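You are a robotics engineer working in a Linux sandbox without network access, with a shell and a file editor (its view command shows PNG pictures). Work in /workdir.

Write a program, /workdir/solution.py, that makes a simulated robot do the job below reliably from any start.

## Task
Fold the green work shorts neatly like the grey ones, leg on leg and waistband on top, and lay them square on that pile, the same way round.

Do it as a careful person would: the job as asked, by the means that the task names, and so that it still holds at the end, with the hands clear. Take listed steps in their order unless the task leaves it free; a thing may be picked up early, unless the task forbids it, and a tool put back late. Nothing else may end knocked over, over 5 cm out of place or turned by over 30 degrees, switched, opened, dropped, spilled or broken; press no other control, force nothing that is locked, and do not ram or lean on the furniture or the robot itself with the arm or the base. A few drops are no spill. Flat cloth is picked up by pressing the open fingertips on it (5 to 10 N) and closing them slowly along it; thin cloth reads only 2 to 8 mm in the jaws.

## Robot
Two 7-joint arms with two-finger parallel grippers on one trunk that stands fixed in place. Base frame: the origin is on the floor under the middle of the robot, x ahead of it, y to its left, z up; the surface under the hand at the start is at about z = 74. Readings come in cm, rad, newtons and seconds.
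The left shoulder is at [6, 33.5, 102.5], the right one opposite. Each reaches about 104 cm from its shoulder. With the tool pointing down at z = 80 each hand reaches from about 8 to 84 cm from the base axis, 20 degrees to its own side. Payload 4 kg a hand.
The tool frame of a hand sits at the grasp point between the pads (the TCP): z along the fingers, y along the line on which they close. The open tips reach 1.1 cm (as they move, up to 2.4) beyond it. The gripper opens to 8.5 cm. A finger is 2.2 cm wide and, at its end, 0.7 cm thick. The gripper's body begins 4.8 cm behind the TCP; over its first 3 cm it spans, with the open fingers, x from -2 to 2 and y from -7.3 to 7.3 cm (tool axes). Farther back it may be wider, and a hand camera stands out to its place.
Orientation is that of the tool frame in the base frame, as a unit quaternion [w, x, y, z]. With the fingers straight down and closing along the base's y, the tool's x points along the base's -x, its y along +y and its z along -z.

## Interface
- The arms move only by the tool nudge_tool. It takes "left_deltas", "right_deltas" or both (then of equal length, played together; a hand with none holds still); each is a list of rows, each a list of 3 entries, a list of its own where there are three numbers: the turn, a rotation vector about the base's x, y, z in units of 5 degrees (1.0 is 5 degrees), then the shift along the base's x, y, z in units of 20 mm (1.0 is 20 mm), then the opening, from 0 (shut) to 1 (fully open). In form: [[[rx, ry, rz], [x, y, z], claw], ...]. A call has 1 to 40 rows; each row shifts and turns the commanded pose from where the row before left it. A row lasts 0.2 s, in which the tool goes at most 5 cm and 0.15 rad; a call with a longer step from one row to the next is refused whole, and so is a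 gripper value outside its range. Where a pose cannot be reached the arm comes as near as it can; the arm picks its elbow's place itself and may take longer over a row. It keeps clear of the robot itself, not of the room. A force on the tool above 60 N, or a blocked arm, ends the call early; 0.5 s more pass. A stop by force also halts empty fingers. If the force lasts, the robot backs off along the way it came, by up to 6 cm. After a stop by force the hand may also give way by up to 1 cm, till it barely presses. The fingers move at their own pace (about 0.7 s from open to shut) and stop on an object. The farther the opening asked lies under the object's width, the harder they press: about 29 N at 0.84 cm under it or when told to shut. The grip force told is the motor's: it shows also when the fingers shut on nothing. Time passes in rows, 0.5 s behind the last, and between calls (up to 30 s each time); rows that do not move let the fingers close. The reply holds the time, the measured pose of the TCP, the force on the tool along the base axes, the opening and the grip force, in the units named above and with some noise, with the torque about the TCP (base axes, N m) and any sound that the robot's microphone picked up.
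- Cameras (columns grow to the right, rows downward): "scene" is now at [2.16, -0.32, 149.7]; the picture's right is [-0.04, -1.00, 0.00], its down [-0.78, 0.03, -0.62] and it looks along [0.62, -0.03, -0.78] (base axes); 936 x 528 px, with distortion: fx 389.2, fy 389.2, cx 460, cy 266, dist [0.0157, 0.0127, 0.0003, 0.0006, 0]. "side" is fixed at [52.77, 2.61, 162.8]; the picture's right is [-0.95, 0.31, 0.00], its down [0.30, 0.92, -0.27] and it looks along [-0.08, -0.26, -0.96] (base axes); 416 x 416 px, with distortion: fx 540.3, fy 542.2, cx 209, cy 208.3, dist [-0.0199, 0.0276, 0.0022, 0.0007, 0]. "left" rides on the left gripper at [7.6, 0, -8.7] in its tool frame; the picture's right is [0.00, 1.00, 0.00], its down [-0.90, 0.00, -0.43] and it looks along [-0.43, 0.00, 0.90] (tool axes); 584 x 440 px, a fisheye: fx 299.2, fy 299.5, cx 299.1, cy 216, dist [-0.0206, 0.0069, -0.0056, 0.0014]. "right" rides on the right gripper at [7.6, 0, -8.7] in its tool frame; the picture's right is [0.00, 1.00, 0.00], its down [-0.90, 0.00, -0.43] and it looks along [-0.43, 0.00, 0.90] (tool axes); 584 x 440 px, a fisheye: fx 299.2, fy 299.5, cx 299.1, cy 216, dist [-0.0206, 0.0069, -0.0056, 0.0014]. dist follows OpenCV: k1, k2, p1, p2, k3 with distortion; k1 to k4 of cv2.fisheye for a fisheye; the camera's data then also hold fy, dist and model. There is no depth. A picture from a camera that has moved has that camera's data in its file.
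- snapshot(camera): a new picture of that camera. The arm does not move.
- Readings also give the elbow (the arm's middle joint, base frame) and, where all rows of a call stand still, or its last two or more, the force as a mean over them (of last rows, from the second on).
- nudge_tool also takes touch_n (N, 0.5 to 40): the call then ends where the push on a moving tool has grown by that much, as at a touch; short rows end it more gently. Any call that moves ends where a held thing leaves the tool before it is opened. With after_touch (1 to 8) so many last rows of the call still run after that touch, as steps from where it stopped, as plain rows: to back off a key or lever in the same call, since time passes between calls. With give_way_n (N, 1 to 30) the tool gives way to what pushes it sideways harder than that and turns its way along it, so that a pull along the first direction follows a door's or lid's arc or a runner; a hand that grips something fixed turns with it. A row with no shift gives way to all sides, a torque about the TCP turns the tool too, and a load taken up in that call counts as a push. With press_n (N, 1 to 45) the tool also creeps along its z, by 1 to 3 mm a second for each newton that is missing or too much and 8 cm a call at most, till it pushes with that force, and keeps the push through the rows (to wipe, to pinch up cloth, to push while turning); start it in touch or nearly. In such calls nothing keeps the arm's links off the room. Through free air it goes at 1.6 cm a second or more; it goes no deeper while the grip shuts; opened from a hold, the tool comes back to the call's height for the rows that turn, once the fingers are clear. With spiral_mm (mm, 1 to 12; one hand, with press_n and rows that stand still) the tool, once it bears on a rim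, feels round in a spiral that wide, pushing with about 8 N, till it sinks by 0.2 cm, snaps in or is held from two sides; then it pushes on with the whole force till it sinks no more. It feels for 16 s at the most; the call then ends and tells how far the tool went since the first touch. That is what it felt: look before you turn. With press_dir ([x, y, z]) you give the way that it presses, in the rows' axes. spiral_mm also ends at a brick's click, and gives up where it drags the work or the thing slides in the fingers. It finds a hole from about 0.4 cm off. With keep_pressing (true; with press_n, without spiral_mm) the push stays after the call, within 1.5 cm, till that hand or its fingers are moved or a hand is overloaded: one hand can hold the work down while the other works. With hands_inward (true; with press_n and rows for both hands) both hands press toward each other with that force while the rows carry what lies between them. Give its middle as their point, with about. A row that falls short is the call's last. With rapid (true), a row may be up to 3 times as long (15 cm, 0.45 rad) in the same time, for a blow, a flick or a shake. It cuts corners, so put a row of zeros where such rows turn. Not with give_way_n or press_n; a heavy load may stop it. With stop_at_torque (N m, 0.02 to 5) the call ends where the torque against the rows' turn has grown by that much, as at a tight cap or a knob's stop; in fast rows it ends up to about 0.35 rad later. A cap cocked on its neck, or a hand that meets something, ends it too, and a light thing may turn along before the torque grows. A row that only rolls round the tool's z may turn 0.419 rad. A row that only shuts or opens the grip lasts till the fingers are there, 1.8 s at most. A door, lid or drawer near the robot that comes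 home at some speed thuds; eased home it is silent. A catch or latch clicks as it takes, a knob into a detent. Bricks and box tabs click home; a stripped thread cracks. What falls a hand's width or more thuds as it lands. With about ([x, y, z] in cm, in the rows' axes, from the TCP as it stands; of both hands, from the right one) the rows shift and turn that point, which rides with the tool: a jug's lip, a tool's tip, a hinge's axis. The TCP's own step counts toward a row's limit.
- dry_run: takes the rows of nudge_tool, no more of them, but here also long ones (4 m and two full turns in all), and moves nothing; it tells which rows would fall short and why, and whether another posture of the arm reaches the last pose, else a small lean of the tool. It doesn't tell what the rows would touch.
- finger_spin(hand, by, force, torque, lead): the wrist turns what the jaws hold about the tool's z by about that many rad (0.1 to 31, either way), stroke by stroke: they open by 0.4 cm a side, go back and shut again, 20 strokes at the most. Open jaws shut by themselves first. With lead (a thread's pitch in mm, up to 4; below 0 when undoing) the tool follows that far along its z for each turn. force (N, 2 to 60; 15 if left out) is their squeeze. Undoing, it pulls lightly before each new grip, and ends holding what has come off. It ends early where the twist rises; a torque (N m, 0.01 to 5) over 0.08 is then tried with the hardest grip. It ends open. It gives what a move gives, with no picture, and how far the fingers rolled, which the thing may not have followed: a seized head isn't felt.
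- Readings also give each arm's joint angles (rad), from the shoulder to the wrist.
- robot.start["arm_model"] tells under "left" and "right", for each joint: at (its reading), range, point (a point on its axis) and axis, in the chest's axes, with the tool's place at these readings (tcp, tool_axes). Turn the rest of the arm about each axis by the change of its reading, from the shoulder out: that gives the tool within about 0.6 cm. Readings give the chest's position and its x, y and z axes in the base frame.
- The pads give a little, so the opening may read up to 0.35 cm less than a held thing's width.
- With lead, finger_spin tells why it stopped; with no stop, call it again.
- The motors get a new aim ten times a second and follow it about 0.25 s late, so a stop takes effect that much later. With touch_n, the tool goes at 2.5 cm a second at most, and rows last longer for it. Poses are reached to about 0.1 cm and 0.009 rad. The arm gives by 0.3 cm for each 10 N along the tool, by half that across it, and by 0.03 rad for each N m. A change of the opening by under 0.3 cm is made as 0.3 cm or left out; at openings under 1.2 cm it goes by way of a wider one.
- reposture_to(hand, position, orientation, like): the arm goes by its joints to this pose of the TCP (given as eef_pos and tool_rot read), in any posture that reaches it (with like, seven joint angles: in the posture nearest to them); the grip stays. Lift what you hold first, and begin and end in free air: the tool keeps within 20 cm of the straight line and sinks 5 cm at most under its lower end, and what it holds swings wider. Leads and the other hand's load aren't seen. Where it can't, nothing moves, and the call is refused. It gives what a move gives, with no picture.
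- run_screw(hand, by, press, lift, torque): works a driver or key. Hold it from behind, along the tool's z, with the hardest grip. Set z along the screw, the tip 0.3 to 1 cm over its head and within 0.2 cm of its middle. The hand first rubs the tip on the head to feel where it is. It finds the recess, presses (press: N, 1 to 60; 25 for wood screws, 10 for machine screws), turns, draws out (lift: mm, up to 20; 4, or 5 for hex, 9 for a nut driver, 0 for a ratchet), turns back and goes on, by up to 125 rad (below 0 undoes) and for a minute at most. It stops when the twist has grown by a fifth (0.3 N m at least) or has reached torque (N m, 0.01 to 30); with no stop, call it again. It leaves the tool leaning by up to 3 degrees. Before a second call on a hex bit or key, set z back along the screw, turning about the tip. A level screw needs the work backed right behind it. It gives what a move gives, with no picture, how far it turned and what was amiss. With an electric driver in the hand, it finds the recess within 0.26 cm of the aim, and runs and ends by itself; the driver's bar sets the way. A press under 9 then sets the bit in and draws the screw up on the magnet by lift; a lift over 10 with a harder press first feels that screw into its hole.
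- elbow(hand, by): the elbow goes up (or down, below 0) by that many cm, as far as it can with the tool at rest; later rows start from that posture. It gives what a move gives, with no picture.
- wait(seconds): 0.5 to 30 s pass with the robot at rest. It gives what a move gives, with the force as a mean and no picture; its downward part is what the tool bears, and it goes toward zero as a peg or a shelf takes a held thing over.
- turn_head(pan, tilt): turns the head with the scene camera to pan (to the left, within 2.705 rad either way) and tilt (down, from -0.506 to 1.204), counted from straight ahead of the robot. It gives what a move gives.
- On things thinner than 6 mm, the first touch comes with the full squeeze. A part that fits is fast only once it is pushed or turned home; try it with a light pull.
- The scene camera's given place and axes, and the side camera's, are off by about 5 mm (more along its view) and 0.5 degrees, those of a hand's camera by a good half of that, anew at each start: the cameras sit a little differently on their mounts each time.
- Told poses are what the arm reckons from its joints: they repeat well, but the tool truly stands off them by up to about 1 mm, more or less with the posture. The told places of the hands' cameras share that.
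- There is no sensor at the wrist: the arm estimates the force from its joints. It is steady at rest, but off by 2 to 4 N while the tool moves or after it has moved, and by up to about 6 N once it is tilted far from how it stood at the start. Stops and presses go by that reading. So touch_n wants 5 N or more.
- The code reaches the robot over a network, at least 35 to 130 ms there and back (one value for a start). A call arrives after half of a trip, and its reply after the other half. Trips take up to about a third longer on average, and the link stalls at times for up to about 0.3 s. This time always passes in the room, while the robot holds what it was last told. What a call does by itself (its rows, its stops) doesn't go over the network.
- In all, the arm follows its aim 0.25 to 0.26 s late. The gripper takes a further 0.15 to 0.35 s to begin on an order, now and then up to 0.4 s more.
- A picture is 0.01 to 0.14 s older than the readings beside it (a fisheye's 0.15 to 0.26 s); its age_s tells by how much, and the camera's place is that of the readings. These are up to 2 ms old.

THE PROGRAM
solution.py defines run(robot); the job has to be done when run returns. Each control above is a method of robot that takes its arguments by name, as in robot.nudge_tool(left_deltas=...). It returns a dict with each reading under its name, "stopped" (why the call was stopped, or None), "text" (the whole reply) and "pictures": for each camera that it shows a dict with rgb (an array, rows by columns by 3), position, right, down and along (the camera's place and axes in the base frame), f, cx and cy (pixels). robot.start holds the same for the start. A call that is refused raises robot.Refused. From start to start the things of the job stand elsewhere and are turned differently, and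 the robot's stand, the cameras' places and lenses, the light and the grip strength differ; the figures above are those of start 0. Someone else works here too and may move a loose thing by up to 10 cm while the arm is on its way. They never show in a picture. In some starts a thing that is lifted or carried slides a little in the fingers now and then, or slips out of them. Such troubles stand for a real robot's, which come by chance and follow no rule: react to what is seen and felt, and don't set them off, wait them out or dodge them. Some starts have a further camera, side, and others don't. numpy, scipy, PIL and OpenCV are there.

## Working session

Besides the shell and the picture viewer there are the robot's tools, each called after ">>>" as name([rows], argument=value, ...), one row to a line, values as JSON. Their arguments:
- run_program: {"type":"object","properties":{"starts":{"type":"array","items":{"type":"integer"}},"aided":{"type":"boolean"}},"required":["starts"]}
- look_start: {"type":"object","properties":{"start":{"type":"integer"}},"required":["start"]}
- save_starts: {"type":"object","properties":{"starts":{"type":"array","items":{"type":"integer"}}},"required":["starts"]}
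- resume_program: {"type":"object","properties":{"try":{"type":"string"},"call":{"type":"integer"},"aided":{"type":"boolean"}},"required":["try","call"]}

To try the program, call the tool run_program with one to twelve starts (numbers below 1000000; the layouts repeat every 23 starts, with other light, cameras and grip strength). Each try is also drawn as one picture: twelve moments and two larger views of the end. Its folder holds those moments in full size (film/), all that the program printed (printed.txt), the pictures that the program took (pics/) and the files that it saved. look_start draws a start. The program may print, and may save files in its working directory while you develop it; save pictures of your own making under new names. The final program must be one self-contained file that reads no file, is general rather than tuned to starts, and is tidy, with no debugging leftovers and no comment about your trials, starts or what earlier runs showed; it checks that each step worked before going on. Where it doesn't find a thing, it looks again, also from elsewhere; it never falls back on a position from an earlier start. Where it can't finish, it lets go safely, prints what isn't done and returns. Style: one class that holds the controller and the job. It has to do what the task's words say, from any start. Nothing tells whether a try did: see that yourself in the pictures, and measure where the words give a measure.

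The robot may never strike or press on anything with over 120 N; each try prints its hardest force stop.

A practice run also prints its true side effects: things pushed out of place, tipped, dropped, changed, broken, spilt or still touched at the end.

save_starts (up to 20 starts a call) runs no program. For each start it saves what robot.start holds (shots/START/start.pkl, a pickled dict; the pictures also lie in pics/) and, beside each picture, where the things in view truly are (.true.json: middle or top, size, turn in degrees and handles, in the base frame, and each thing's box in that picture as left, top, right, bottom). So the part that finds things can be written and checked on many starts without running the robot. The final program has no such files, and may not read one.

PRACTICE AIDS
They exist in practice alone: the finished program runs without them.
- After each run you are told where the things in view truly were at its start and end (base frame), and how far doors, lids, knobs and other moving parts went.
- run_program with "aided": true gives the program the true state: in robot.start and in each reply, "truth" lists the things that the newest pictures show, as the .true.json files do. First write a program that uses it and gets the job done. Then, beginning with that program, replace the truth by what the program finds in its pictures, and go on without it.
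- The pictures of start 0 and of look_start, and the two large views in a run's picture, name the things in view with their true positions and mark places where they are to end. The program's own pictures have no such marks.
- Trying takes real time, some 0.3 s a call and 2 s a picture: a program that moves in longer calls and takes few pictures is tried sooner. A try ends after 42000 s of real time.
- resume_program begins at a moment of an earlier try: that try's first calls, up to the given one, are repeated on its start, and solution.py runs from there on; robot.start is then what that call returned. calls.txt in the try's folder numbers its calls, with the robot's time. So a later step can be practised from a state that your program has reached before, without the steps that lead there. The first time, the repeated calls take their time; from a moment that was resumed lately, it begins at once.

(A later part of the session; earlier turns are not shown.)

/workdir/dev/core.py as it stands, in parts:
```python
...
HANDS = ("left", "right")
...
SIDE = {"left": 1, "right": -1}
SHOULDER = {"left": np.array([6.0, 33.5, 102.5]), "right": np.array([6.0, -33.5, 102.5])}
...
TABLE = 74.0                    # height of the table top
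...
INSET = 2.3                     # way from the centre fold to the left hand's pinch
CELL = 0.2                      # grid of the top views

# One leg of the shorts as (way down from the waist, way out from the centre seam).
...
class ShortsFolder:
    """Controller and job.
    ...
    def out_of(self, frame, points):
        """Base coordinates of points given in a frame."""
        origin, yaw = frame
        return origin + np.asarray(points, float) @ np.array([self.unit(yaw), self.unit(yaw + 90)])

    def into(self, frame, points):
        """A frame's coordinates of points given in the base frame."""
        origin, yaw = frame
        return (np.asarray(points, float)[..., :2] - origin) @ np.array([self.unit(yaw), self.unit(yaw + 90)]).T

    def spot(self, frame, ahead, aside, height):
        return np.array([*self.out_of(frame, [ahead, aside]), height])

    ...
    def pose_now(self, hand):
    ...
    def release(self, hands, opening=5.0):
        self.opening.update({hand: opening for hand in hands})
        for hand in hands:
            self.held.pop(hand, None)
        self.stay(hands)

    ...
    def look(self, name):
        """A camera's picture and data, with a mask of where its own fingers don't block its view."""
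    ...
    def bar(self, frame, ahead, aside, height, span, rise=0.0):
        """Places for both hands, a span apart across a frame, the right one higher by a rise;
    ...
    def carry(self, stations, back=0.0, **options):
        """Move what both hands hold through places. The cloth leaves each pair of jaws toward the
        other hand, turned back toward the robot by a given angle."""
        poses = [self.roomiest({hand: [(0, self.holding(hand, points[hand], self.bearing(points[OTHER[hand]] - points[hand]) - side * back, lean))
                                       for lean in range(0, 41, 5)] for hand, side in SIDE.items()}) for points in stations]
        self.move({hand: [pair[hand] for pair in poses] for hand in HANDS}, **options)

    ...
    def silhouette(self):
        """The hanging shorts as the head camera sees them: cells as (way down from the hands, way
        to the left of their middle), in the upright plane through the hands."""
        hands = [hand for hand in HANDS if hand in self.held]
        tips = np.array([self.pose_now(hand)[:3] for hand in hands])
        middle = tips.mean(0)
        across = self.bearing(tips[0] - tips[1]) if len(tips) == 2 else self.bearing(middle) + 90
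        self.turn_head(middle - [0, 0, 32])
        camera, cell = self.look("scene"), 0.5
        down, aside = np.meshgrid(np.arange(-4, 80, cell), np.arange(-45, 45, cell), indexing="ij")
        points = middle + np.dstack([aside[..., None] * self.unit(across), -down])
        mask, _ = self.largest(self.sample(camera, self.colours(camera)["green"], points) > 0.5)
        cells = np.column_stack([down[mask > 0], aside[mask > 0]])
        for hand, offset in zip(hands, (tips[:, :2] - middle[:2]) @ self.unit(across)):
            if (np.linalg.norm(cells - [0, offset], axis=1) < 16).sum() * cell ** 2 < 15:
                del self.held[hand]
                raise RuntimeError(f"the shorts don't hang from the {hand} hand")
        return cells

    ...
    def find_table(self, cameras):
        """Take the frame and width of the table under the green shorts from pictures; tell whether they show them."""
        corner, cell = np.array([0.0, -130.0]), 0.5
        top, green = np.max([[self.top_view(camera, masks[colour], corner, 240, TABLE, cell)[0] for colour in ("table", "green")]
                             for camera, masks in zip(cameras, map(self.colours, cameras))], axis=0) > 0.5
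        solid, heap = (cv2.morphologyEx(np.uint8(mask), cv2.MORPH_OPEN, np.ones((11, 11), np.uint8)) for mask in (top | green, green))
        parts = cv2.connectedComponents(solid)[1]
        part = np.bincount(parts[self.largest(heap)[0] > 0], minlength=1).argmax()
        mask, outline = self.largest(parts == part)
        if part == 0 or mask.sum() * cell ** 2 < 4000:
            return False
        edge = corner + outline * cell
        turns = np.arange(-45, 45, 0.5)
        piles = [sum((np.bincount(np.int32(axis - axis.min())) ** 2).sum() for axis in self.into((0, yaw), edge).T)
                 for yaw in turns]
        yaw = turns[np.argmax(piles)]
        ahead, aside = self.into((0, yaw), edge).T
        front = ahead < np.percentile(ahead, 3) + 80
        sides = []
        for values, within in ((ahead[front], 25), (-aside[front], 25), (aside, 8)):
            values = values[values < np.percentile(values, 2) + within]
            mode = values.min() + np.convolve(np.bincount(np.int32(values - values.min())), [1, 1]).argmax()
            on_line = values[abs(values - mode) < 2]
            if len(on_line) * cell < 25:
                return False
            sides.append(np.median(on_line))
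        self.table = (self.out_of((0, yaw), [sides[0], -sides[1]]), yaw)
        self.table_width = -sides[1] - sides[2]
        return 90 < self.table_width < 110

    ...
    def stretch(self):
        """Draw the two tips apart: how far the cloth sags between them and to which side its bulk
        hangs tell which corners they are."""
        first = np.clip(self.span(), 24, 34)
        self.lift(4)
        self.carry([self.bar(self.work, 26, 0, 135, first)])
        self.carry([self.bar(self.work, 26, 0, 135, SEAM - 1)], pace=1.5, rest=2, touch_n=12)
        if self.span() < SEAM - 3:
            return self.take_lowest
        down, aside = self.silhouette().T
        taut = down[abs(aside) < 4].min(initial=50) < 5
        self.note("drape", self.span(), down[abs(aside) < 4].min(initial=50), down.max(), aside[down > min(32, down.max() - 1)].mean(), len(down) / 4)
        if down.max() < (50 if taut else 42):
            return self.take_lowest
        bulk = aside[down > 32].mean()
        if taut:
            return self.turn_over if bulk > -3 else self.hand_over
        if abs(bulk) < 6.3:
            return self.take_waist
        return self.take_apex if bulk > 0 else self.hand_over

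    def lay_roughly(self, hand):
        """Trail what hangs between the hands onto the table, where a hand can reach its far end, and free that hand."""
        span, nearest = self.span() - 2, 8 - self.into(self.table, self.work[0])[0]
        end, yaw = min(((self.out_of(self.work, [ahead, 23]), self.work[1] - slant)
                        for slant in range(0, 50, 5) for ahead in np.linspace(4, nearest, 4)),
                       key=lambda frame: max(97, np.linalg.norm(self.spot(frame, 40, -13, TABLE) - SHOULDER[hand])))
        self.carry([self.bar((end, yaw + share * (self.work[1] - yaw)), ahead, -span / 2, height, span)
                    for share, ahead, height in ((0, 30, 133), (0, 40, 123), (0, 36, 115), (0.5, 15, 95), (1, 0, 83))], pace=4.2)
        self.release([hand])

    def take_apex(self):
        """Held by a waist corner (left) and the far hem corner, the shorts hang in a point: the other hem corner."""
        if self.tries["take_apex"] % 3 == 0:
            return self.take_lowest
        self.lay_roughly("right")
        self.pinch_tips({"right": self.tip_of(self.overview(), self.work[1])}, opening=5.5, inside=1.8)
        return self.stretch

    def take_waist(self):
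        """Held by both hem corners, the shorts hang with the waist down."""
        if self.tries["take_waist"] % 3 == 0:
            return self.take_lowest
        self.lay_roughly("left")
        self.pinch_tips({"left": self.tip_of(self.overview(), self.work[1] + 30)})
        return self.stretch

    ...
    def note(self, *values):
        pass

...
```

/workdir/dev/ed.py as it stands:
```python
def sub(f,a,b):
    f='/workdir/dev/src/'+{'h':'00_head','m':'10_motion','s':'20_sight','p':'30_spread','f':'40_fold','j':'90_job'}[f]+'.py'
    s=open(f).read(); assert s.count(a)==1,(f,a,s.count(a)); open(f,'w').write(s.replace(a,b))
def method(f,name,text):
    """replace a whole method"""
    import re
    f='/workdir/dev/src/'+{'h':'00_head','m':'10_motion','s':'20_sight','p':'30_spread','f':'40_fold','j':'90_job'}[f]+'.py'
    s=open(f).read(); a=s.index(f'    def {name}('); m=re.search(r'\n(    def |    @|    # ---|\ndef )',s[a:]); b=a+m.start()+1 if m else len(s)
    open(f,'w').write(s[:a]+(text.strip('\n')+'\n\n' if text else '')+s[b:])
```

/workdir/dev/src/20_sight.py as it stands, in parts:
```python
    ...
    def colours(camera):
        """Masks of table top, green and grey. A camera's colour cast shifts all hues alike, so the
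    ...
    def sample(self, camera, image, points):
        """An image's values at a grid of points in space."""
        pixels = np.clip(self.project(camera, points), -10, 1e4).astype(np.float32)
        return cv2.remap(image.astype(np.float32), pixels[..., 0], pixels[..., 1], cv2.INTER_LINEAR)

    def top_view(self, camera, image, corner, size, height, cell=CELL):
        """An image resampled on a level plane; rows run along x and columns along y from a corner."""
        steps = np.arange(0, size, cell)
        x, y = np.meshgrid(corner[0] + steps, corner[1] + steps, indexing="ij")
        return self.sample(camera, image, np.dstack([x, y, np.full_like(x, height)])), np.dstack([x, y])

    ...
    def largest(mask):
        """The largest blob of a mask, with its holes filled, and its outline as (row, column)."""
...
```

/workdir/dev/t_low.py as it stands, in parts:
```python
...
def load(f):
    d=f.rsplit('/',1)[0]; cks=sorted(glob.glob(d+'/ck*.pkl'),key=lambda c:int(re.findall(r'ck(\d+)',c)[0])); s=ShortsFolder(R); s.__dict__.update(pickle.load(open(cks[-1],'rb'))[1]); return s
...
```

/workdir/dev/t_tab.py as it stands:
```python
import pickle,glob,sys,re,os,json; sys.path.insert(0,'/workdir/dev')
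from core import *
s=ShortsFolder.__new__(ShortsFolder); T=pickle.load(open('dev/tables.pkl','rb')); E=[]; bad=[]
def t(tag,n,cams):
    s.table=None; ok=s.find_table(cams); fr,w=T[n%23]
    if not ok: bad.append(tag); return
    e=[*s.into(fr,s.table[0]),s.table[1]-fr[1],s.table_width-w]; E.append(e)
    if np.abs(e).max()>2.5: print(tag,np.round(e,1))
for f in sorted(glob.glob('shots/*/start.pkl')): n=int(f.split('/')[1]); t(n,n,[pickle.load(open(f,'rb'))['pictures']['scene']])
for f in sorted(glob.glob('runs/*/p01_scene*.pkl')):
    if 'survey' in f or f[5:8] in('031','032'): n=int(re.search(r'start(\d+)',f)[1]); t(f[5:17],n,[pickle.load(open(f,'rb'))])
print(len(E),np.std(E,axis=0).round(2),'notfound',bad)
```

```bash
cd /workdir && python dev/t_cls.py '06[2-5]*' | grep '^n'
```

```text
n HH         1    5 span 43 sag  17.0 L   48 M   50 R   50 max   50 at   -0 cen  -2.2 a  1534 065_start10/p27_
n HH         2    1 span 43 sag  21.0 L   41 M   44 R   40 max   44 at   -1 cen   2.6 a  1040 064_start7/p13_s
n HH         9    1 span 43 sag  14.5 L   40 M   48 R   34 max   48 at   -8 cen   1.9 a  1308 064_start0/p20_s
n diag       0    1 span 43 sag  13.5 L   46 M   46 R   26 max   48 at   22 cen  13.2 a  1288 065_start15/p14_
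n diag       0    1 span 43 sag  13.5 L   48 M   46 R   26 max   48 at    8 cen  12.5 a  1269 065_start15/p09_
n diag       0    2 span 43 sag  12.0 L   46 M   46 R   24 max   48 at   20 cen  11.9 a  1309 065_start15/p19_
n diag       0    2 span 43 sag  12.5 L   46 M   46 R   26 max   46 at    5 cen  11.8 a  1244 065_start28/p09_
n diag       0    2 span 43 sag  14.0 L   46 M   48 R   26 max   48 at    3 cen   9.0 a  1269 064_start5/p09_s
n diag       1    1 span 43 sag  13.0 L   50 M   29 R   27 max   52 at    9 cen  13.0 a  1300 064_start4/p09_s
n diag       1    1 span 43 sag  13.5 L   46 M   26 R   25 max   46 at    8 cen  13.5 a  1253 065_start15/p28_
n diag       1    1 span 43 sag  14.0 L   44 M   44 R   24 max   46 at    4 cen  13.3 a  1213 065_start28/p22_
n diag       1    1 span 43 sag  14.0 L   46 M   28 R   24 max   50 at   24 cen  14.8 a  1272 064_start7/p17_s
n diag       1    1 span 43 sag  14.5 L   46 M   26 R   24 max   46 at    8 cen  12.9 a  1125 065_start28/p26_
n diag       1    1 span 43 sag  16.0 L   49 M   48 R   26 max   49 at   11 cen  11.0 a  1152 064_start22/p09_
n diag       1    2 span 43 sag  12.0 L   44 M   26 R   25 max   46 at    2 cen  12.4 a  1182 065_start15/p23_
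n diag       1    2 span 43 sag  12.0 L   48 M   46 R   26 max   48 at   10 cen  11.7 a  1271 065_start17/p09_
n diag       1    2 span 43 sag  12.0 L   50 M   49 R   28 max   51 at    8 cen  10.4 a  1366 064_start2/p09_s
n diag       1    3 span 43 sag  12.5 L   45 M   45 R   23 max   46 at   10 cen  11.7 a  1244 065_start28/p17_
n diag       2    0 span 43 sag  10.0 L   48 M   50 R   28 max   52 at    6 cen  11.6 a  1393 065_start11/p09_
n diag       2    1 span 43 sag   8.5 L   38 M   30 R   23 max   47 at   22 cen  18.4 a  1068 064_start22/p36_
n diag       2    1 span 43 sag  11.5 L   46 M   43 R   18 max   46 at   20 cen  13.8 a  1206 064_start0/p25_s
n diag       2    1 span 43 sag  12.5 L   48 M   47 R   26 max   48 at   10 cen  12.3 a  1256 064_start18/p09_
n diag       2    1 span 43 sag  13.0 L   50 M   50 R   28 max   53 at    8 cen  10.5 a  1458 065_start10/p09_
n diag       2    1 span 43 sag  13.0 L   51 M   48 R   26 max   51 at   11 cen  12.7 a  1286 064_start19/p09_
n diag       2    1 span 43 sag  13.5 L   51 M   50 R   28 max   52 at   19 cen  12.6 a  1306 065_start1/p09_s
n diag       2    3 span 43 sag   9.0 L   47 M   44 R   26 max   48 at   16 cen   7.4 a  1332 065_start21/p09_
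n diag       2    3 span 43 sag  12.0 L   47 M   47 R   26 max   49 at    7 cen   7.3 a  1402 065_start13/p09_
n diag       2    5 span 43 sag   7.5 L   47 M   45 R   23 max   48 at   18 cen   9.3 a  1268 064_start6/p09_s
n diag       2    6 span 43 sag   8.0 L   48 M   46 R   24 max   48 at    6 cen   7.2 a  1306 064_start3/p09_s
n diag       3    2 span 43 sag  13.0 L   46 M   44 R   24 max   46 at   10 cen  10.3 a  1138 064_start5/p17_s
n diag       3    8 span 43 sag   8.0 L   49 M   48 R   24 max   49 at   14 cen   8.3 a  1364 065_start14/p09_
n diag       4    2 span 43 sag   9.5 L   43 M   28 R   24 max   43 at   14 cen  15.6 a  1275 064_start0/p13_s
n diagR      0    4 span 43 sag   2.5 L   20 M   22 R   42 max   42 at  -14 cen -13.2 a  1180 064_start22/p29_
n diagR      1    2 span 43 sag  12.5 L   22 M   47 R   48 max   48 at  -10 cen -10.6 a  1160 065_start31/p13_
n diagR      2    2 span 43 sag  11.5 L   22 M   46 R   44 max   48 at  -18 cen -11.0 a  1241 065_start31/p28_
n diagR      2    3 span 43 sag  17.5 L   22 M   28 R   42 max   44 at  -20 cen -14.8 a   902 065_start21/p36_
n diagR      4    2 span 43 sag  11.5 L   16 M   44 R   46 max   47 at  -22 cen -11.8 a  1017 064_start8/p19_s
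n seam       0    2 span 43 sag  -1.0 L   23 M   58 R   20 max   62 at   -6 cen  -1.0 a  1352 064_start5/p13_s
n seam       0    2 span 43 sag  -2.5 L   53 M   56 R   21 max   56 at   -2 cen   4.2 a  1456 064_start9/p13_s
n seam       1    0 span 43 sag  -1.0 L   48 M   52 R   19 max   56 at   -6 cen   6.8 a  1506 065_start14/p12_
n seam       1    1 span 43 sag   0.5 L   52 M   55 R   23 max   55 at   -2 cen   7.5 a  1536 065_start1/p13_s
n seam       1    1 span 43 sag  -0.5 L   52 M   54 R   20 max   58 at   -4 cen   6.3 a  1573 064_start4/p13_s
n seam       1    1 span 43 sag  -1.0 L   51 M   53 R   19 max   53 at   -2 cen   6.0 a  1423 064_start18/p13_
n seam       1    1 span 43 sag  -2.0 L   52 M   55 R   20 max   57 at   -4 cen   6.8 a  1616 065_start17/p12_
n seam       1    1 span 43 sag  -2.0 L   54 M   56 R   22 max   56 at    5 cen   7.9 a  1636 064_start7/p21_s
n seam       1    2 span 43 sag   0.0 L   53 M   49 R   22 max   53 at   12 cen  10.8 a  1457 064_start19/p13_
n seam       1    2 span 43 sag   0.5 L   48 M   57 R   20 max   57 at   -2 cen   8.8 a  1465 064_start6/p13_s
n seam       1    2 span 43 sag  -0.5 L   49 M   53 R   18 max   56 at   -6 cen   5.5 a  1507 065_start11/p12_
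n seam       1    2 span 43 sag  -1.0 L   54 M   54 R   22 max   54 at   10 cen   8.4 a  1518 064_start2/p14_s
n seam       1    3 span 43 sag  -1.0 L   54 M   52 R   21 max   54 at   10 cen   7.0 a  1561 064_start22/p14_
n seam       1    5 span 43 sag   1.0 L   50 M   52 R   20 max   53 at   -5 cen   6.0 a  1488 065_start13/p12_
n seam       2    1 span 43 sag   0.5 L   50 M   58 R   21 max   58 at   -2 cen  11.4 a  1750 064_start19/p22_
n seam       2    1 span 43 sag  -0.5 L   48 M   58 R   20 max   58 at   -1 cen   8.0 a  1522 064_start3/p13_s
n seam       2    1 span 43 sag  -0.5 L   50 M   55 R   20 max   55 at   -2 cen   6.3 a  1576 065_start21/p12_
n seam       2    1 span 43 sag  -0.5 L   56 M   64 R   20 max   64 at   -2 cen   8.6 a  1990 064_start2/p23_s
n seam       2    1 span 43 sag  -1.5 L   55 M   62 R   26 max   62 at   -3 cen   8.2 a  1836 065_start45/p12_
n seam       2    1 span 43 sag  -2.0 L   53 M   57 R   22 max   57 at    1 cen   8.0 a  1509 064_start0/p29_s
n seam       2    2 span 43 sag   1.5 L   56 M   59 R   24 max   59 at   -1 cen   8.8 a  1670 064_start3/p22_s
n seam       3    1 span 43 sag  -0.5 L   54 M   56 R   24 max   56 at   -0 cen   3.7 a  1451 064_start5/p21_s
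n seam       3    2 span 43 sag   4.0 L   56 M   60 R   24 max   60 at   -2 cen   9.6 a  1796 064_start19/p33_
n seam       9    4 span 43 sag   6.5 L   54 M   46 R   22 max   56 at   10 cen   7.9 a  1270 065_start17/p27_
n xHH        1   18 span 43 sag   8.0 L   41 M   40 R   23 max   47 at    4 cen   5.8 a   981 065_start10/p23_
n xHH        2   18 span 43 sag  12.5 L   45 M   44 R   40 max   45 at   -9 cen   1.3 a  1257 065_start10/p16_
n xHH        4   10 span 43 sag  11.5 L   44 M   40 R   36 max   44 at   13 cen   1.0 a  1406 064_start8/p15_s
n xHH       12    1 span 43 sag  12.5 L   28 M   44 R   33 max   44 at   -5 cen  -0.7 a  1010 065_start45/p09_
n xdiag      0   11 span 43 sag   9.5 L   46 M   44 R   25 max   46 at   10 cen   7.9 a  1261 064_start9/p09_s
n xdiag      1   18 span 43 sag   9.0 L   48 M   42 R   26 max   50 at    9 cen   5.6 a  1134 065_start10/p20_
n xdiag      2   19 span 43 sag   6.5 L   40 M   35 R   14 max   40 at    8 cen   7.0 a   963 064_start18/p38_
n xdiag      2   21 span 43 sag   3.0 L   27 M   30 R   26 max   33 at    6 cen   6.4 a  1097 064_start8/p27_s
n xdiag      2   21 span 43 sag   9.5 L   37 M   36 R   23 max   40 at    8 cen   6.4 a  1100 064_start8/p31_s
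n xdiag     11    7 span 43 sag  -2.0 L   38 M   42 R   18 max   45 at    4 cen   2.6 a  1348 065_start17/p30_
n xdiag     13    1 span 43 sag   4.0 L   32 M   29 R   16 max   34 at    6 cen   7.4 a   867 064_start7/p09_s
n xdiag     13    3 span 43 sag   5.0 L   49 M   41 R   10 max   50 at   10 cen   9.1 a  1208 065_start10/p31_
n xdiag     13    9 span 43 sag   0.5 L   40 M   31 R   22 max   43 at   16 cen  15.2 a  1154 064_start8/p09_s
n xdiag     15   17 span 41 sag  -1.5 L   22 M   30 R   18 max   30 at   -0 cen   0.0 a   928 064_start18/p33_
n xdiagR     1   14 span 43 sag   7.5 L   24 M   38 R   27 max   40 at   -8 cen  -4.0 a   984 065_start21/p32_
n xdiagR    21    2 span 43 sag   3.0 L   30 M   40 R   25 max   40 at   -0 cen  -0.6 a  1160 065_start31/p24_
n xseam      2   18 span 43 sag   2.5 L   36 M   40 R   47 max   47 at  -12 cen  -0.3 a  1314 065_start10/p12_
n xseam      3   21 span 43 sag   0.0 L   31 M   40 R   45 max   45 at  -12 cen  -4.8 a  1338 064_start8/p40_s
n xseam     13    1 span 43 sag   0.5 L   29 M   40 R   14 max   52 at    6 cen   5.9 a   864 065_start10/p34_
n xseam     15    2 span 43 sag   1.5 L   13 M   14 R    8 max   14 at   -5 cen   0.0 a   450 064_start18/p28_
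n xseamR    16    2 span 43 sag   2.5 L   30 M   32 R   29 max   32 at  -10 cen  -0.4 a  1139 065_start31/p09_
```

```bash
cd /workdir && cat > dev/z.py <<'E'
import sys; sys.path.insert(0,'/workdir/dev')
from t_low import *
s=ShortsFolder(R); ims=[]
L=[pickle.load(open(f'shots/{n}/start.pkl','rb'))['pictures']['scene'] for n in (16,21,227,229)]+[pickle.load(open(f'runs/{n}/p01_scene_survey.pkl','rb')) for n in ('064_start19','064_start8','065_start28','065_start20')]
for p in L:
    corner, cell = np.array([0.0, -130.0]), 0.5
    m=s.colours(p); top,green=[s.top_view(p,m[c],corner,240,TABLE,cell)[0]>.5 for c in('table','green')]
    im=s.top_view(p,p['rgb'],corner,240,TABLE,cell)[0][:,:,::-1].astype(np.uint8).copy()
    solid, heap = (cv2.morphologyEx(np.uint8(mask), cv2.MORPH_OPEN, np.ones((11, 11), np.uint8)) for mask in (top | green, green))
    parts = cv2.connectedComponents(solid)[1]; part = np.bincount(parts[s.largest(heap)[0] > 0], minlength=1).argmax()
    mask,outline=s.largest(parts==part); im[tuple(np.int32(outline).T)]=(0,0,255)
    ims.append(im[:400,:400][::-1,::-1])
cv2.imwrite('out/a.png',np.vstack([np.hstack(ims[:4]),np.hstack(ims[4:])]))
E
python dev/z.py
```

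```text
(no output)
```

View /workdir/out/a.png

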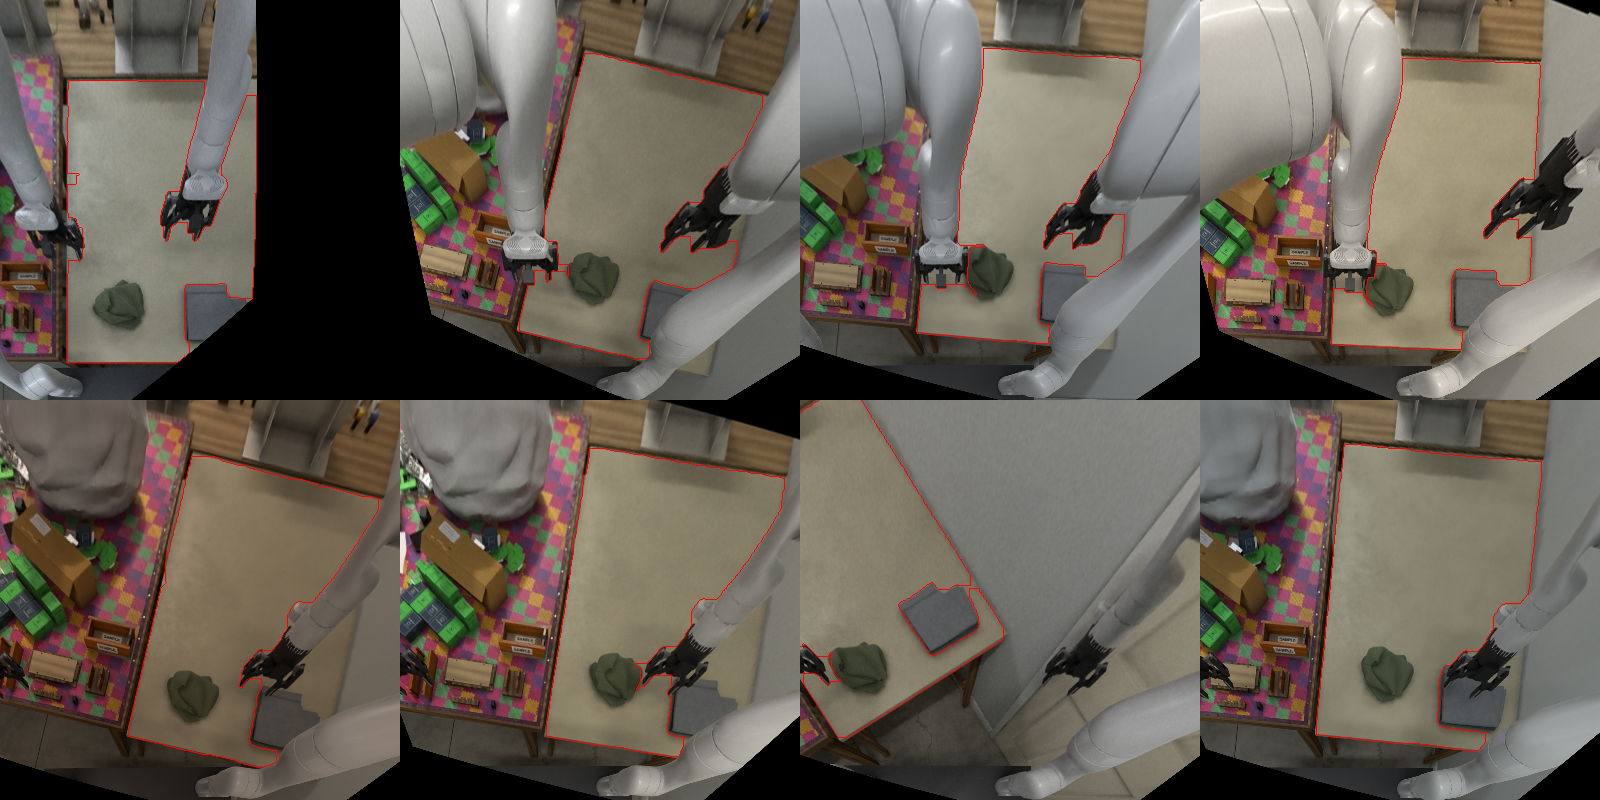

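```bash
cd /workdir/dev && cat > z.py <<'E'
from ed import *
sub('s','if len(on_line) * cell < 25:','if len(on_line) * cell < 45:')
E
python z.py; cd ..; cat dev/src/*.py > dev/core.py; python dev/t_tab.py; cat dev/top.py; ls runs/065_start15/*apex* runs/065_start28/*apex* runs/065_start17/*apex*;  cat dev/t_lay.py; python dev/t_lay.py
```

```text
16 [ 0.  -0.5  0.  -3. ]
032_start28/ [ 2.6  2.7 -1.   1.8]
128 [0.56 0.56 0.39 0.83] notfound [14, 20, 202, 206, 208, 209, 21, 212, 221, 227, 228, 229, 235, 238, '035_start20/', '036_start20/', '043_start5/p', '057_start5/p', '057_start8/p', '060_start5/p', '060_start8/p', '064_start19/', '064_start5/p', '064_start8/p', '065_start21/', '065_start28/', '065_start31/']
import sys,pickle,glob; sys.path.insert(0,'/workdir/dev')
import os; os.path.exists("/workdir/out/a.png") and os.remove("/workdir/out/a.png")
from geo import *
# top.py cols res x0 x1 y0 y1 files(pkl)...   prefix 'r:' = raw picture
cols=int(sys.argv[1]); res=float(sys.argv[2]); x0,x1,y0,y1=map(float,sys.argv[3:7]); ims=[]
H,W=len(np.arange(x1,x0,-res)),len(np.arange(y1,y0,-res))
for f in sys.argv[7:]:
    raw=f.startswith('r:'); f=f[2:] if raw else f
    g=sorted(glob.glob(f))
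    if not g: ims.append(np.zeros((H,W,3),np.uint8)); continue
    f=g[-1]; p=pickle.load(open(f,'rb')); t=p.get('truth') or {}
    if raw:
        im=p['rgb'][:,:,::-1].copy()
        if 'own_corners' in t:
            for k,u in enumerate(project(p,t['own_corners'])): cv2.circle(im,tuple(np.int32(u)),4,(0,0,255) if k<2 else (255,0,0),1)
        h,w=im.shape[:2]; ww=min(w,int(h*W/H)); im=cv2.resize(im[:,(w-ww)//2:(w+ww)//2],(W,H),interpolation=cv2.INTER_AREA)
    else:
        im=ortho(p,x0,x1,y0,y1,74.5,res)[:,:,::-1].copy()
        for k,c in enumerate(t.get('own_corners',[])): cv2.circle(im,(int((y1-c[1])/res),int((x1-c[0])/res)),4,(0,0,255) if k<2 else (255,0,0),1)
    im=np.clip(im*(150/max(60,np.percentile(im,75))),0,255).astype(np.uint8)
    cv2.putText(im,f.replace('runs/','').replace('.pkl','').replace('start',''),(3,12),0,.42,(0,0,255),1); ims.append(im)
while len(ims)%cols: ims.append(ims[0]*0)
cv2.imwrite('/workdir/out/a.png',np.vstack([np.hstack(ims[i:i+cols]) for i in range(0,len(ims),cols)]))
runs/065_start15/p10_scene_take_apex.pkl
runs/065_start15/p15_scene_take_apex.pkl
runs/065_start15/p24_scene_take_apex.pkl
runs/065_start15/p29_scene_take_apex.pkl
runs/065_start15/p30_scene_take_apex.pkl
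runs/065_start17/p10_scene_take_apex.pkl
runs/065_start17/p11_right_take_apex.pkl
runs/065_start17/p28_scene_take_apex.pkl
runs/065_start17/p29_right_take_apex.pkl
runs/065_start28/p10_scene_take_apex.pkl
runs/065_start28/p18_scene_take_apex.pkl
runs/065_start28/p27_scene_take_apex.pkl
runs/065_start28/p28_scene_take_apex.pkl
import sys; sys.path.insert(0,'/workdir/dev')
from mock import *
np.set_printoptions(suppress=True,precision=0,linewidth=200)
for n in range(23):
    r=Robot(n); c=Mock(r); r.c=c; c.n=n; c.notes=[]; c.seq=[]; c.survey()
    print(n,'yaw %.0f'%c.table[1],'base',c.into(c.table,[0,0]),'L',c.into(c.table,SHOULDER['left']),'R',c.into(c.table,SHOULDER['right']),'work',c.into(c.table,c.work[0]),'crease',c.into(c.table,c.crease[0]),c.crease[1]-c.table[1],'pile-L %.0f'%np.linalg.norm(c.pile['frame'][0]-SHOULDER['left'][:2]))
0 yaw 6 base [-34. -20.] L [-24.  13.] R [-31. -54.] work [ 12. -34.] crease [ 12. -34.] 6.0 pile-L 81
1 yaw 0 base [-26. -17.] L [-20.  17.] R [-20. -50.] work [ 14. -35.] crease [ 15. -35.] 12.0 pile-L 83
2 yaw -3 base [-21.  -9.] L [-16.  25.] R [-13. -42.] work [ 14. -36.] crease [ 20. -36.] 20.0 pile-L 89
3 yaw 3 base [-31. -25.] L [-23.   8.] R [-27. -59.] work [ 12. -34.] crease [ 12. -34.] 6.0 pile-L 76
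4 yaw 9 base [-25. -32.] L [-13.   1.] R [-24. -66.] work [ 14. -34.] crease [ 23. -34.] 6.0 pile-L 65
5 yaw 33 base [-49. -23.] L [-25.   1.] R [-62. -55.] work [  7. -32.] crease [  7. -32.] 0.0 pile-L 71
6 yaw -12 base [-36. -42.] L [-37.  -8.] R [-23. -74.] work [  9. -33.] crease [  9. -33.] 2.0 pile-L 71
7 yaw 10 base [-32. -19.] L [-20.  13.] R [-32. -53.] work [ 12. -34.] crease [ 12. -34.] 6.0 pile-L 79
8 yaw -9 base [-32.  -2.] L [-31.  32.] R [-20. -35.] work [ 13. -34.] crease [ 13. -34.] 20.0 pile-L 101
9 yaw 13 base [-29. -17.] L [-16.  14.] R [-31. -51.] work [ 13. -34.] crease [ 13. -34.] 6.0 pile-L 79
10 yaw 12 base [-30.  -5.] L [-17.  27.] R [-31. -39.] work [ 11. -34.] crease [ 11. -34.] 6.0 pile-L 91
11 yaw 7 base [-20. -19.] L [-10.  13.] R [-18. -53.] work [ 14. -34.] crease [ 21. -34.] 6.0 pile-L 76
12 yaw 9 base [-33. -21.] L [-22.  11.] R [-33. -55.] work [ 11. -33.] crease [ 11. -33.] 4.0 pile-L 78
13 yaw 5 base [-26. -29.] L [-17.   4.] R [-23. -62.] work [ 14. -34.] crease [ 19. -34.] 6.0 pile-L 70
14 yaw -1 base [-20. -16.] L [-14.  18.] R [-13. -49.] work [ 14. -35.] crease [ 22. -35.] 14.0 pile-L 81
15 yaw -3 base [-30. -33.] L [-26.   0.] R [-22. -67.] work [ 14. -34.] crease [ 14. -34.] 6.0 pile-L 71
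16 yaw 0 base [-19. -36.] L [-13.  -3.] R [-13. -70.] work [ 14. -33.] crease [ 23. -33.] 2.0 pile-L 62
17 yaw -9 base [-30. -35.] L [-30.  -1.] R [-19. -67.] work [ 13. -34.] crease [ 13. -34.] 6.0 pile-L 71
18 yaw 35 base [-38. -16.] L [-14.   8.] R [-53. -47.] work [ 10. -33.] crease [ 10. -33.] 0.0 pile-L 73
19 yaw -13 base [-30. -13.] L [-32.  21.] R [-17. -45.] work [ 14. -36.] crease [ 14. -36.] 20.0 pile-L 91
20 yaw -6 base [-31. -16.] L [-29.  18.] R [-22. -48.] work [ 14. -36.] crease [ 15. -36.] 20.0 pile-L 88
21 yaw -14 base [-31. -19.] L [-33.  14.] R [-17. -51.] work [ 14. -35.] crease [ 14. -35.] 18.0 pile-L 87
22 yaw -3 base [-27.  -6.] L [-23.  28.] R [-19. -39.] work [ 14. -35.] crease [ 15. -35.] 18.0 pile-L 94
```

```bash
cd /workdir && cat > dev/tt.py <<'E'
"""tt.py cols res globs : top views in the table frame"""
import sys; sys.path.insert(0,'/workdir/dev')
from t_low import *
cols=int(sys.argv[1]); res=float(sys.argv[2]); ims=[]
for f in [g for a in sys.argv[3:] for g in sorted(glob.glob(f'runs/{a}.pkl'))]:
    s=load(f); c=pickle.load(open(f,'rb')); s.reading=c['reading']
    A,S=np.meshgrid(np.arange(75,-8,-res),np.arange(10,-85,-res),indexing='ij'); P=s.out_of(s.table,np.dstack([A,S]))
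    im=s.sample(c,c['rgb'],np.dstack([P,np.full_like(A,TABLE+.5)]))[:,:,::-1]; im=np.clip(im*(165/np.percentile(im,75)),0,255).astype(np.uint8).copy()
    px=lambda a,b:(int((10-b)/res),int((75-a)/res))
    for k,q in enumerate((c['truth'] or {}).get('own_corners',[])): cv2.circle(im,px(*s.into(s.table,q)),4,(0,0,255) if k<2 else (255,0,0),1)
    for h in HANDS: cv2.drawMarker(im,px(*s.into(s.table,s.pose_now(h)[:2])),(0,255,255),cv2.MARKER_CROSS,7)
    cv2.putText(im,f[5:-4].replace('start',''),(3,12),0,.42,(0,0,255),1); ims.append(im)
while len(ims)%cols: ims.append(ims[0]*0)
cv2.imwrite('out/a.png',np.vstack([np.hstack(ims[i:i+cols]) for i in range(0,len(ims),cols)])); print(len(ims))
E
python dev/tt.py 6 0.33 '065*/p*scene_take_apex' '064_start[5,8,9]/p10*scene_take_apex' '064_start18/p10*scene_take_apex'
```

```text
18
```

View /workdir/out/a.png

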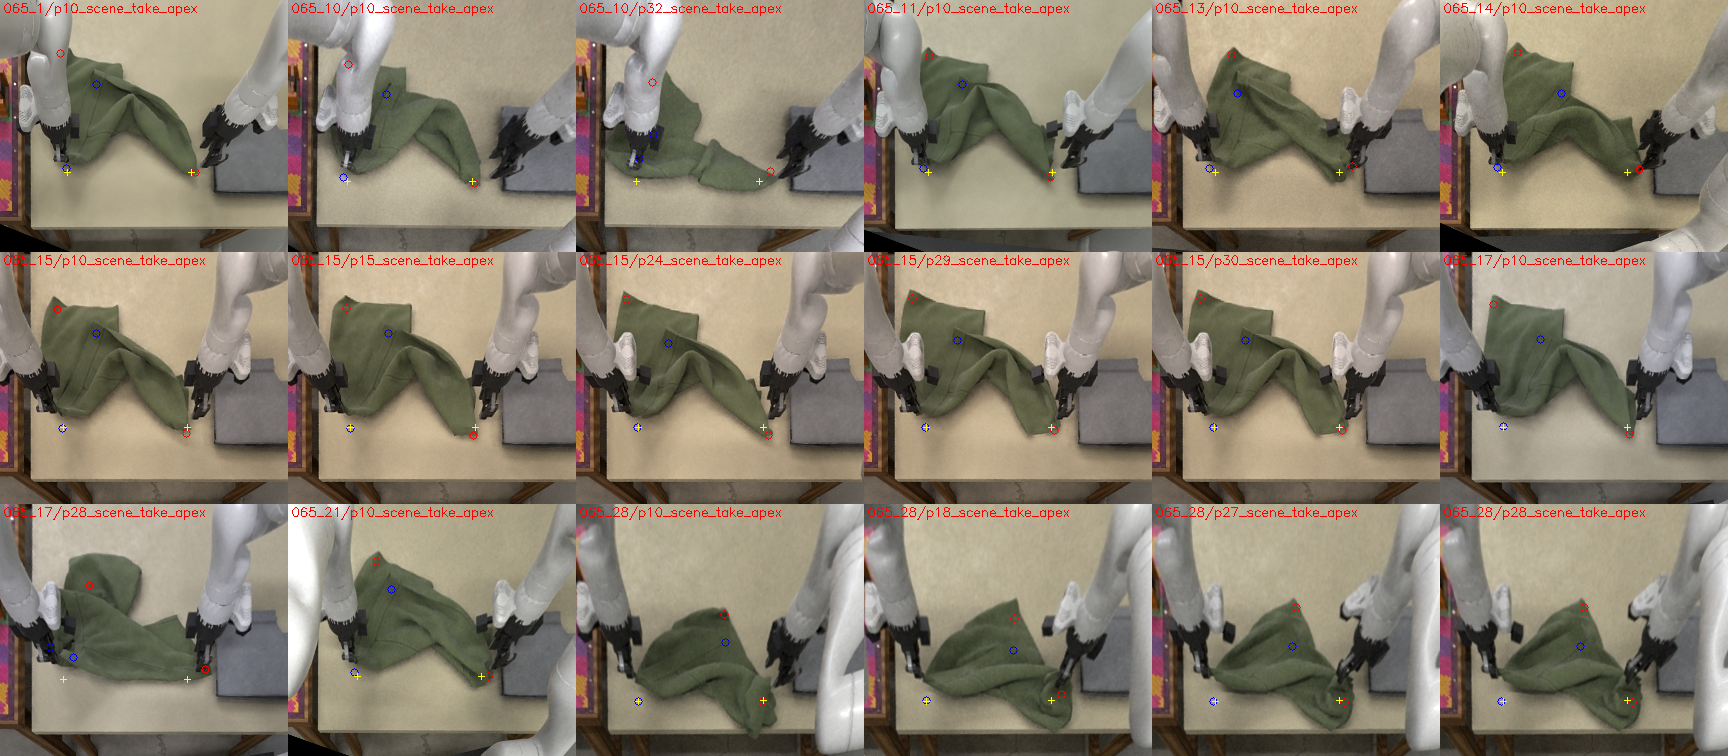

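```bash
cd /workdir/dev && cat > z.py <<'E'
from ed import *
method('p','lay_roughly','''
    def lay_roughly(self, hand, least_slant):
        """Trail what hangs between the hands onto the table and free a hand. The trail is as near,
        as slanted and as short as that hand needs to reach its far end."""
        def cost(choice):
            ahead, slant, way = choice
            far_end = self.spot((self.out_of(self.work, [ahead, 23]), self.work[1] - slant), way + 2, -5 - 6 * SIDE[hand], TABLE)
            return 10 * max(0, np.linalg.norm(far_end - SHOULDER[hand]) - 96) + slant - 3 * way - ahead

        span, nearest = self.span() - 2, 8 - self.into(self.table, self.work[0])[0]
        ahead, slant, way = min(itertools.product(np.linspace(4, nearest, 4), range(least_slant, 50, 5), range(22, 41, 2)), key=cost)
        end = self.out_of(self.work, [ahead, 23])
        self.note("rough", ahead, slant, way)
        stations = [self.bar((end, self.work[1] - turn * slant), share * way, -span / 2, height, span) for turn, share, height in
                    ((1, 0.75, 133), (1, 1, 123), (1, 0.9, 123 - 0.2 * way), (0.6, 0.38, 123 - 0.7 * way), (0, 0, 123 - way))]
        stations[-1][hand][2] = 83
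        self.carry(stations, pace=4.2)
        self.release([hand])
''')
sub('p','self.lay_roughly("right")','self.lay_roughly("right", 25)')
sub('p','self.lay_roughly("left")','self.lay_roughly("left", 0)')
sub('p','''        if down.max() < (50 if taut else 42):
            return self.take_lowest
        bulk = aside[down > 32].mean()
        if taut:
            return self.turn_over if bulk > -3 else self.hand_over
        if abs(bulk) < 6.3:
            return self.take_waist
''','''        if down.max() < (50 if taut else 42) or len(down) * VIEW_CELL ** 2 < (1200 if taut else 850):
            return self.take_lowest
        bulk = aside[down > 32].mean()
        if taut:
            return self.turn_over if bulk > -3 else self.hand_over
        if abs(bulk) < 4.5:
            return self.take_waist
''')
sub('h','''CELL = 0.2                      # grid of the top views
''','''CELL = 0.2                      # grid of the close top views
VIEW_CELL = 0.5                 # grid of the views of the whole table and of hanging cloth
''')
sub('s','''        camera, cell = self.look("scene"), 0.5
        down, aside = np.meshgrid(np.arange(-4, 80, cell), np.arange(-45, 45, cell), indexing="ij")''','''        camera = self.look("scene")
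        down, aside = np.meshgrid(np.arange(-4, 80, VIEW_CELL), np.arange(-45, 45, VIEW_CELL), indexing="ij")''')
sub('s','''            if (np.linalg.norm(cells - [0, offset], axis=1) < 16).sum() * cell ** 2 < 15:''','''            if (np.linalg.norm(cells - [0, offset], axis=1) < 40 / len(hands)).sum() * VIEW_CELL ** 2 < 15:''')
sub('s','''        corner, cell = np.array([0.0, -130.0]), 0.5
        top, green = np.max([[self.top_view(camera, masks[colour], corner, 240, TABLE, cell)[0]''','''        corner = np.array([0.0, -130.0])
        top, green = np.max([[self.top_view(camera, masks[colour], corner, 240, TABLE, VIEW_CELL)[0]''')
sub('s','mask.sum() * cell ** 2 < 4000','mask.sum() * VIEW_CELL ** 2 < 4000')
sub('s','edge = corner + outline * cell','edge = corner + outline * VIEW_CELL')
sub('s','len(on_line) * cell < 45','len(on_line) * VIEW_CELL < 45')
E
python z.py; cd ..; cat dev/src/*.py > dev/core.py; python dev/fin.py '064*' '065*'
```

```text
064_start0/p38_ {'top_z': 81.3} pile 26.8 29.8
064_start18/p21 {'top_z': 81.2} pile 26.9 29.9
064_start22/p22 {'top_z': 81.7} pile 26.8 29.7
064_start3/p30_ {'top_z': 81.9} pile 26.4 29.4
064_start4/p22_ {'top_z': 80.9} pile 26.1 29.0
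064_start6/p22_ {'top_z': 81.9} pile 26.7 29.7
064_start7/p30_ {'top_z': 81.7} pile 26.7 29.6
064_start9/p21_ {'top_z': 81.6} pile 26.6 29.5
065_start1/p25_ {'top_z': 81.6} pile 26.6 29.3
065_start11/p26 {'top_z': 81.7} pile 26.4 29.4
065_start13/p21 {'top_z': 81.2} pile 26.3 29.3
065_start14/p22 {'top_z': 81.2} pile 26.8 29.8
065_start17/p20 {'top_z': 81.1} pile 26.1 29.1
065_start21/p25 {'top_z': 82.8} pile 27.0 30.0
065_start45/p21 {'top_z': 83.0} pile 26.3 29.3
```

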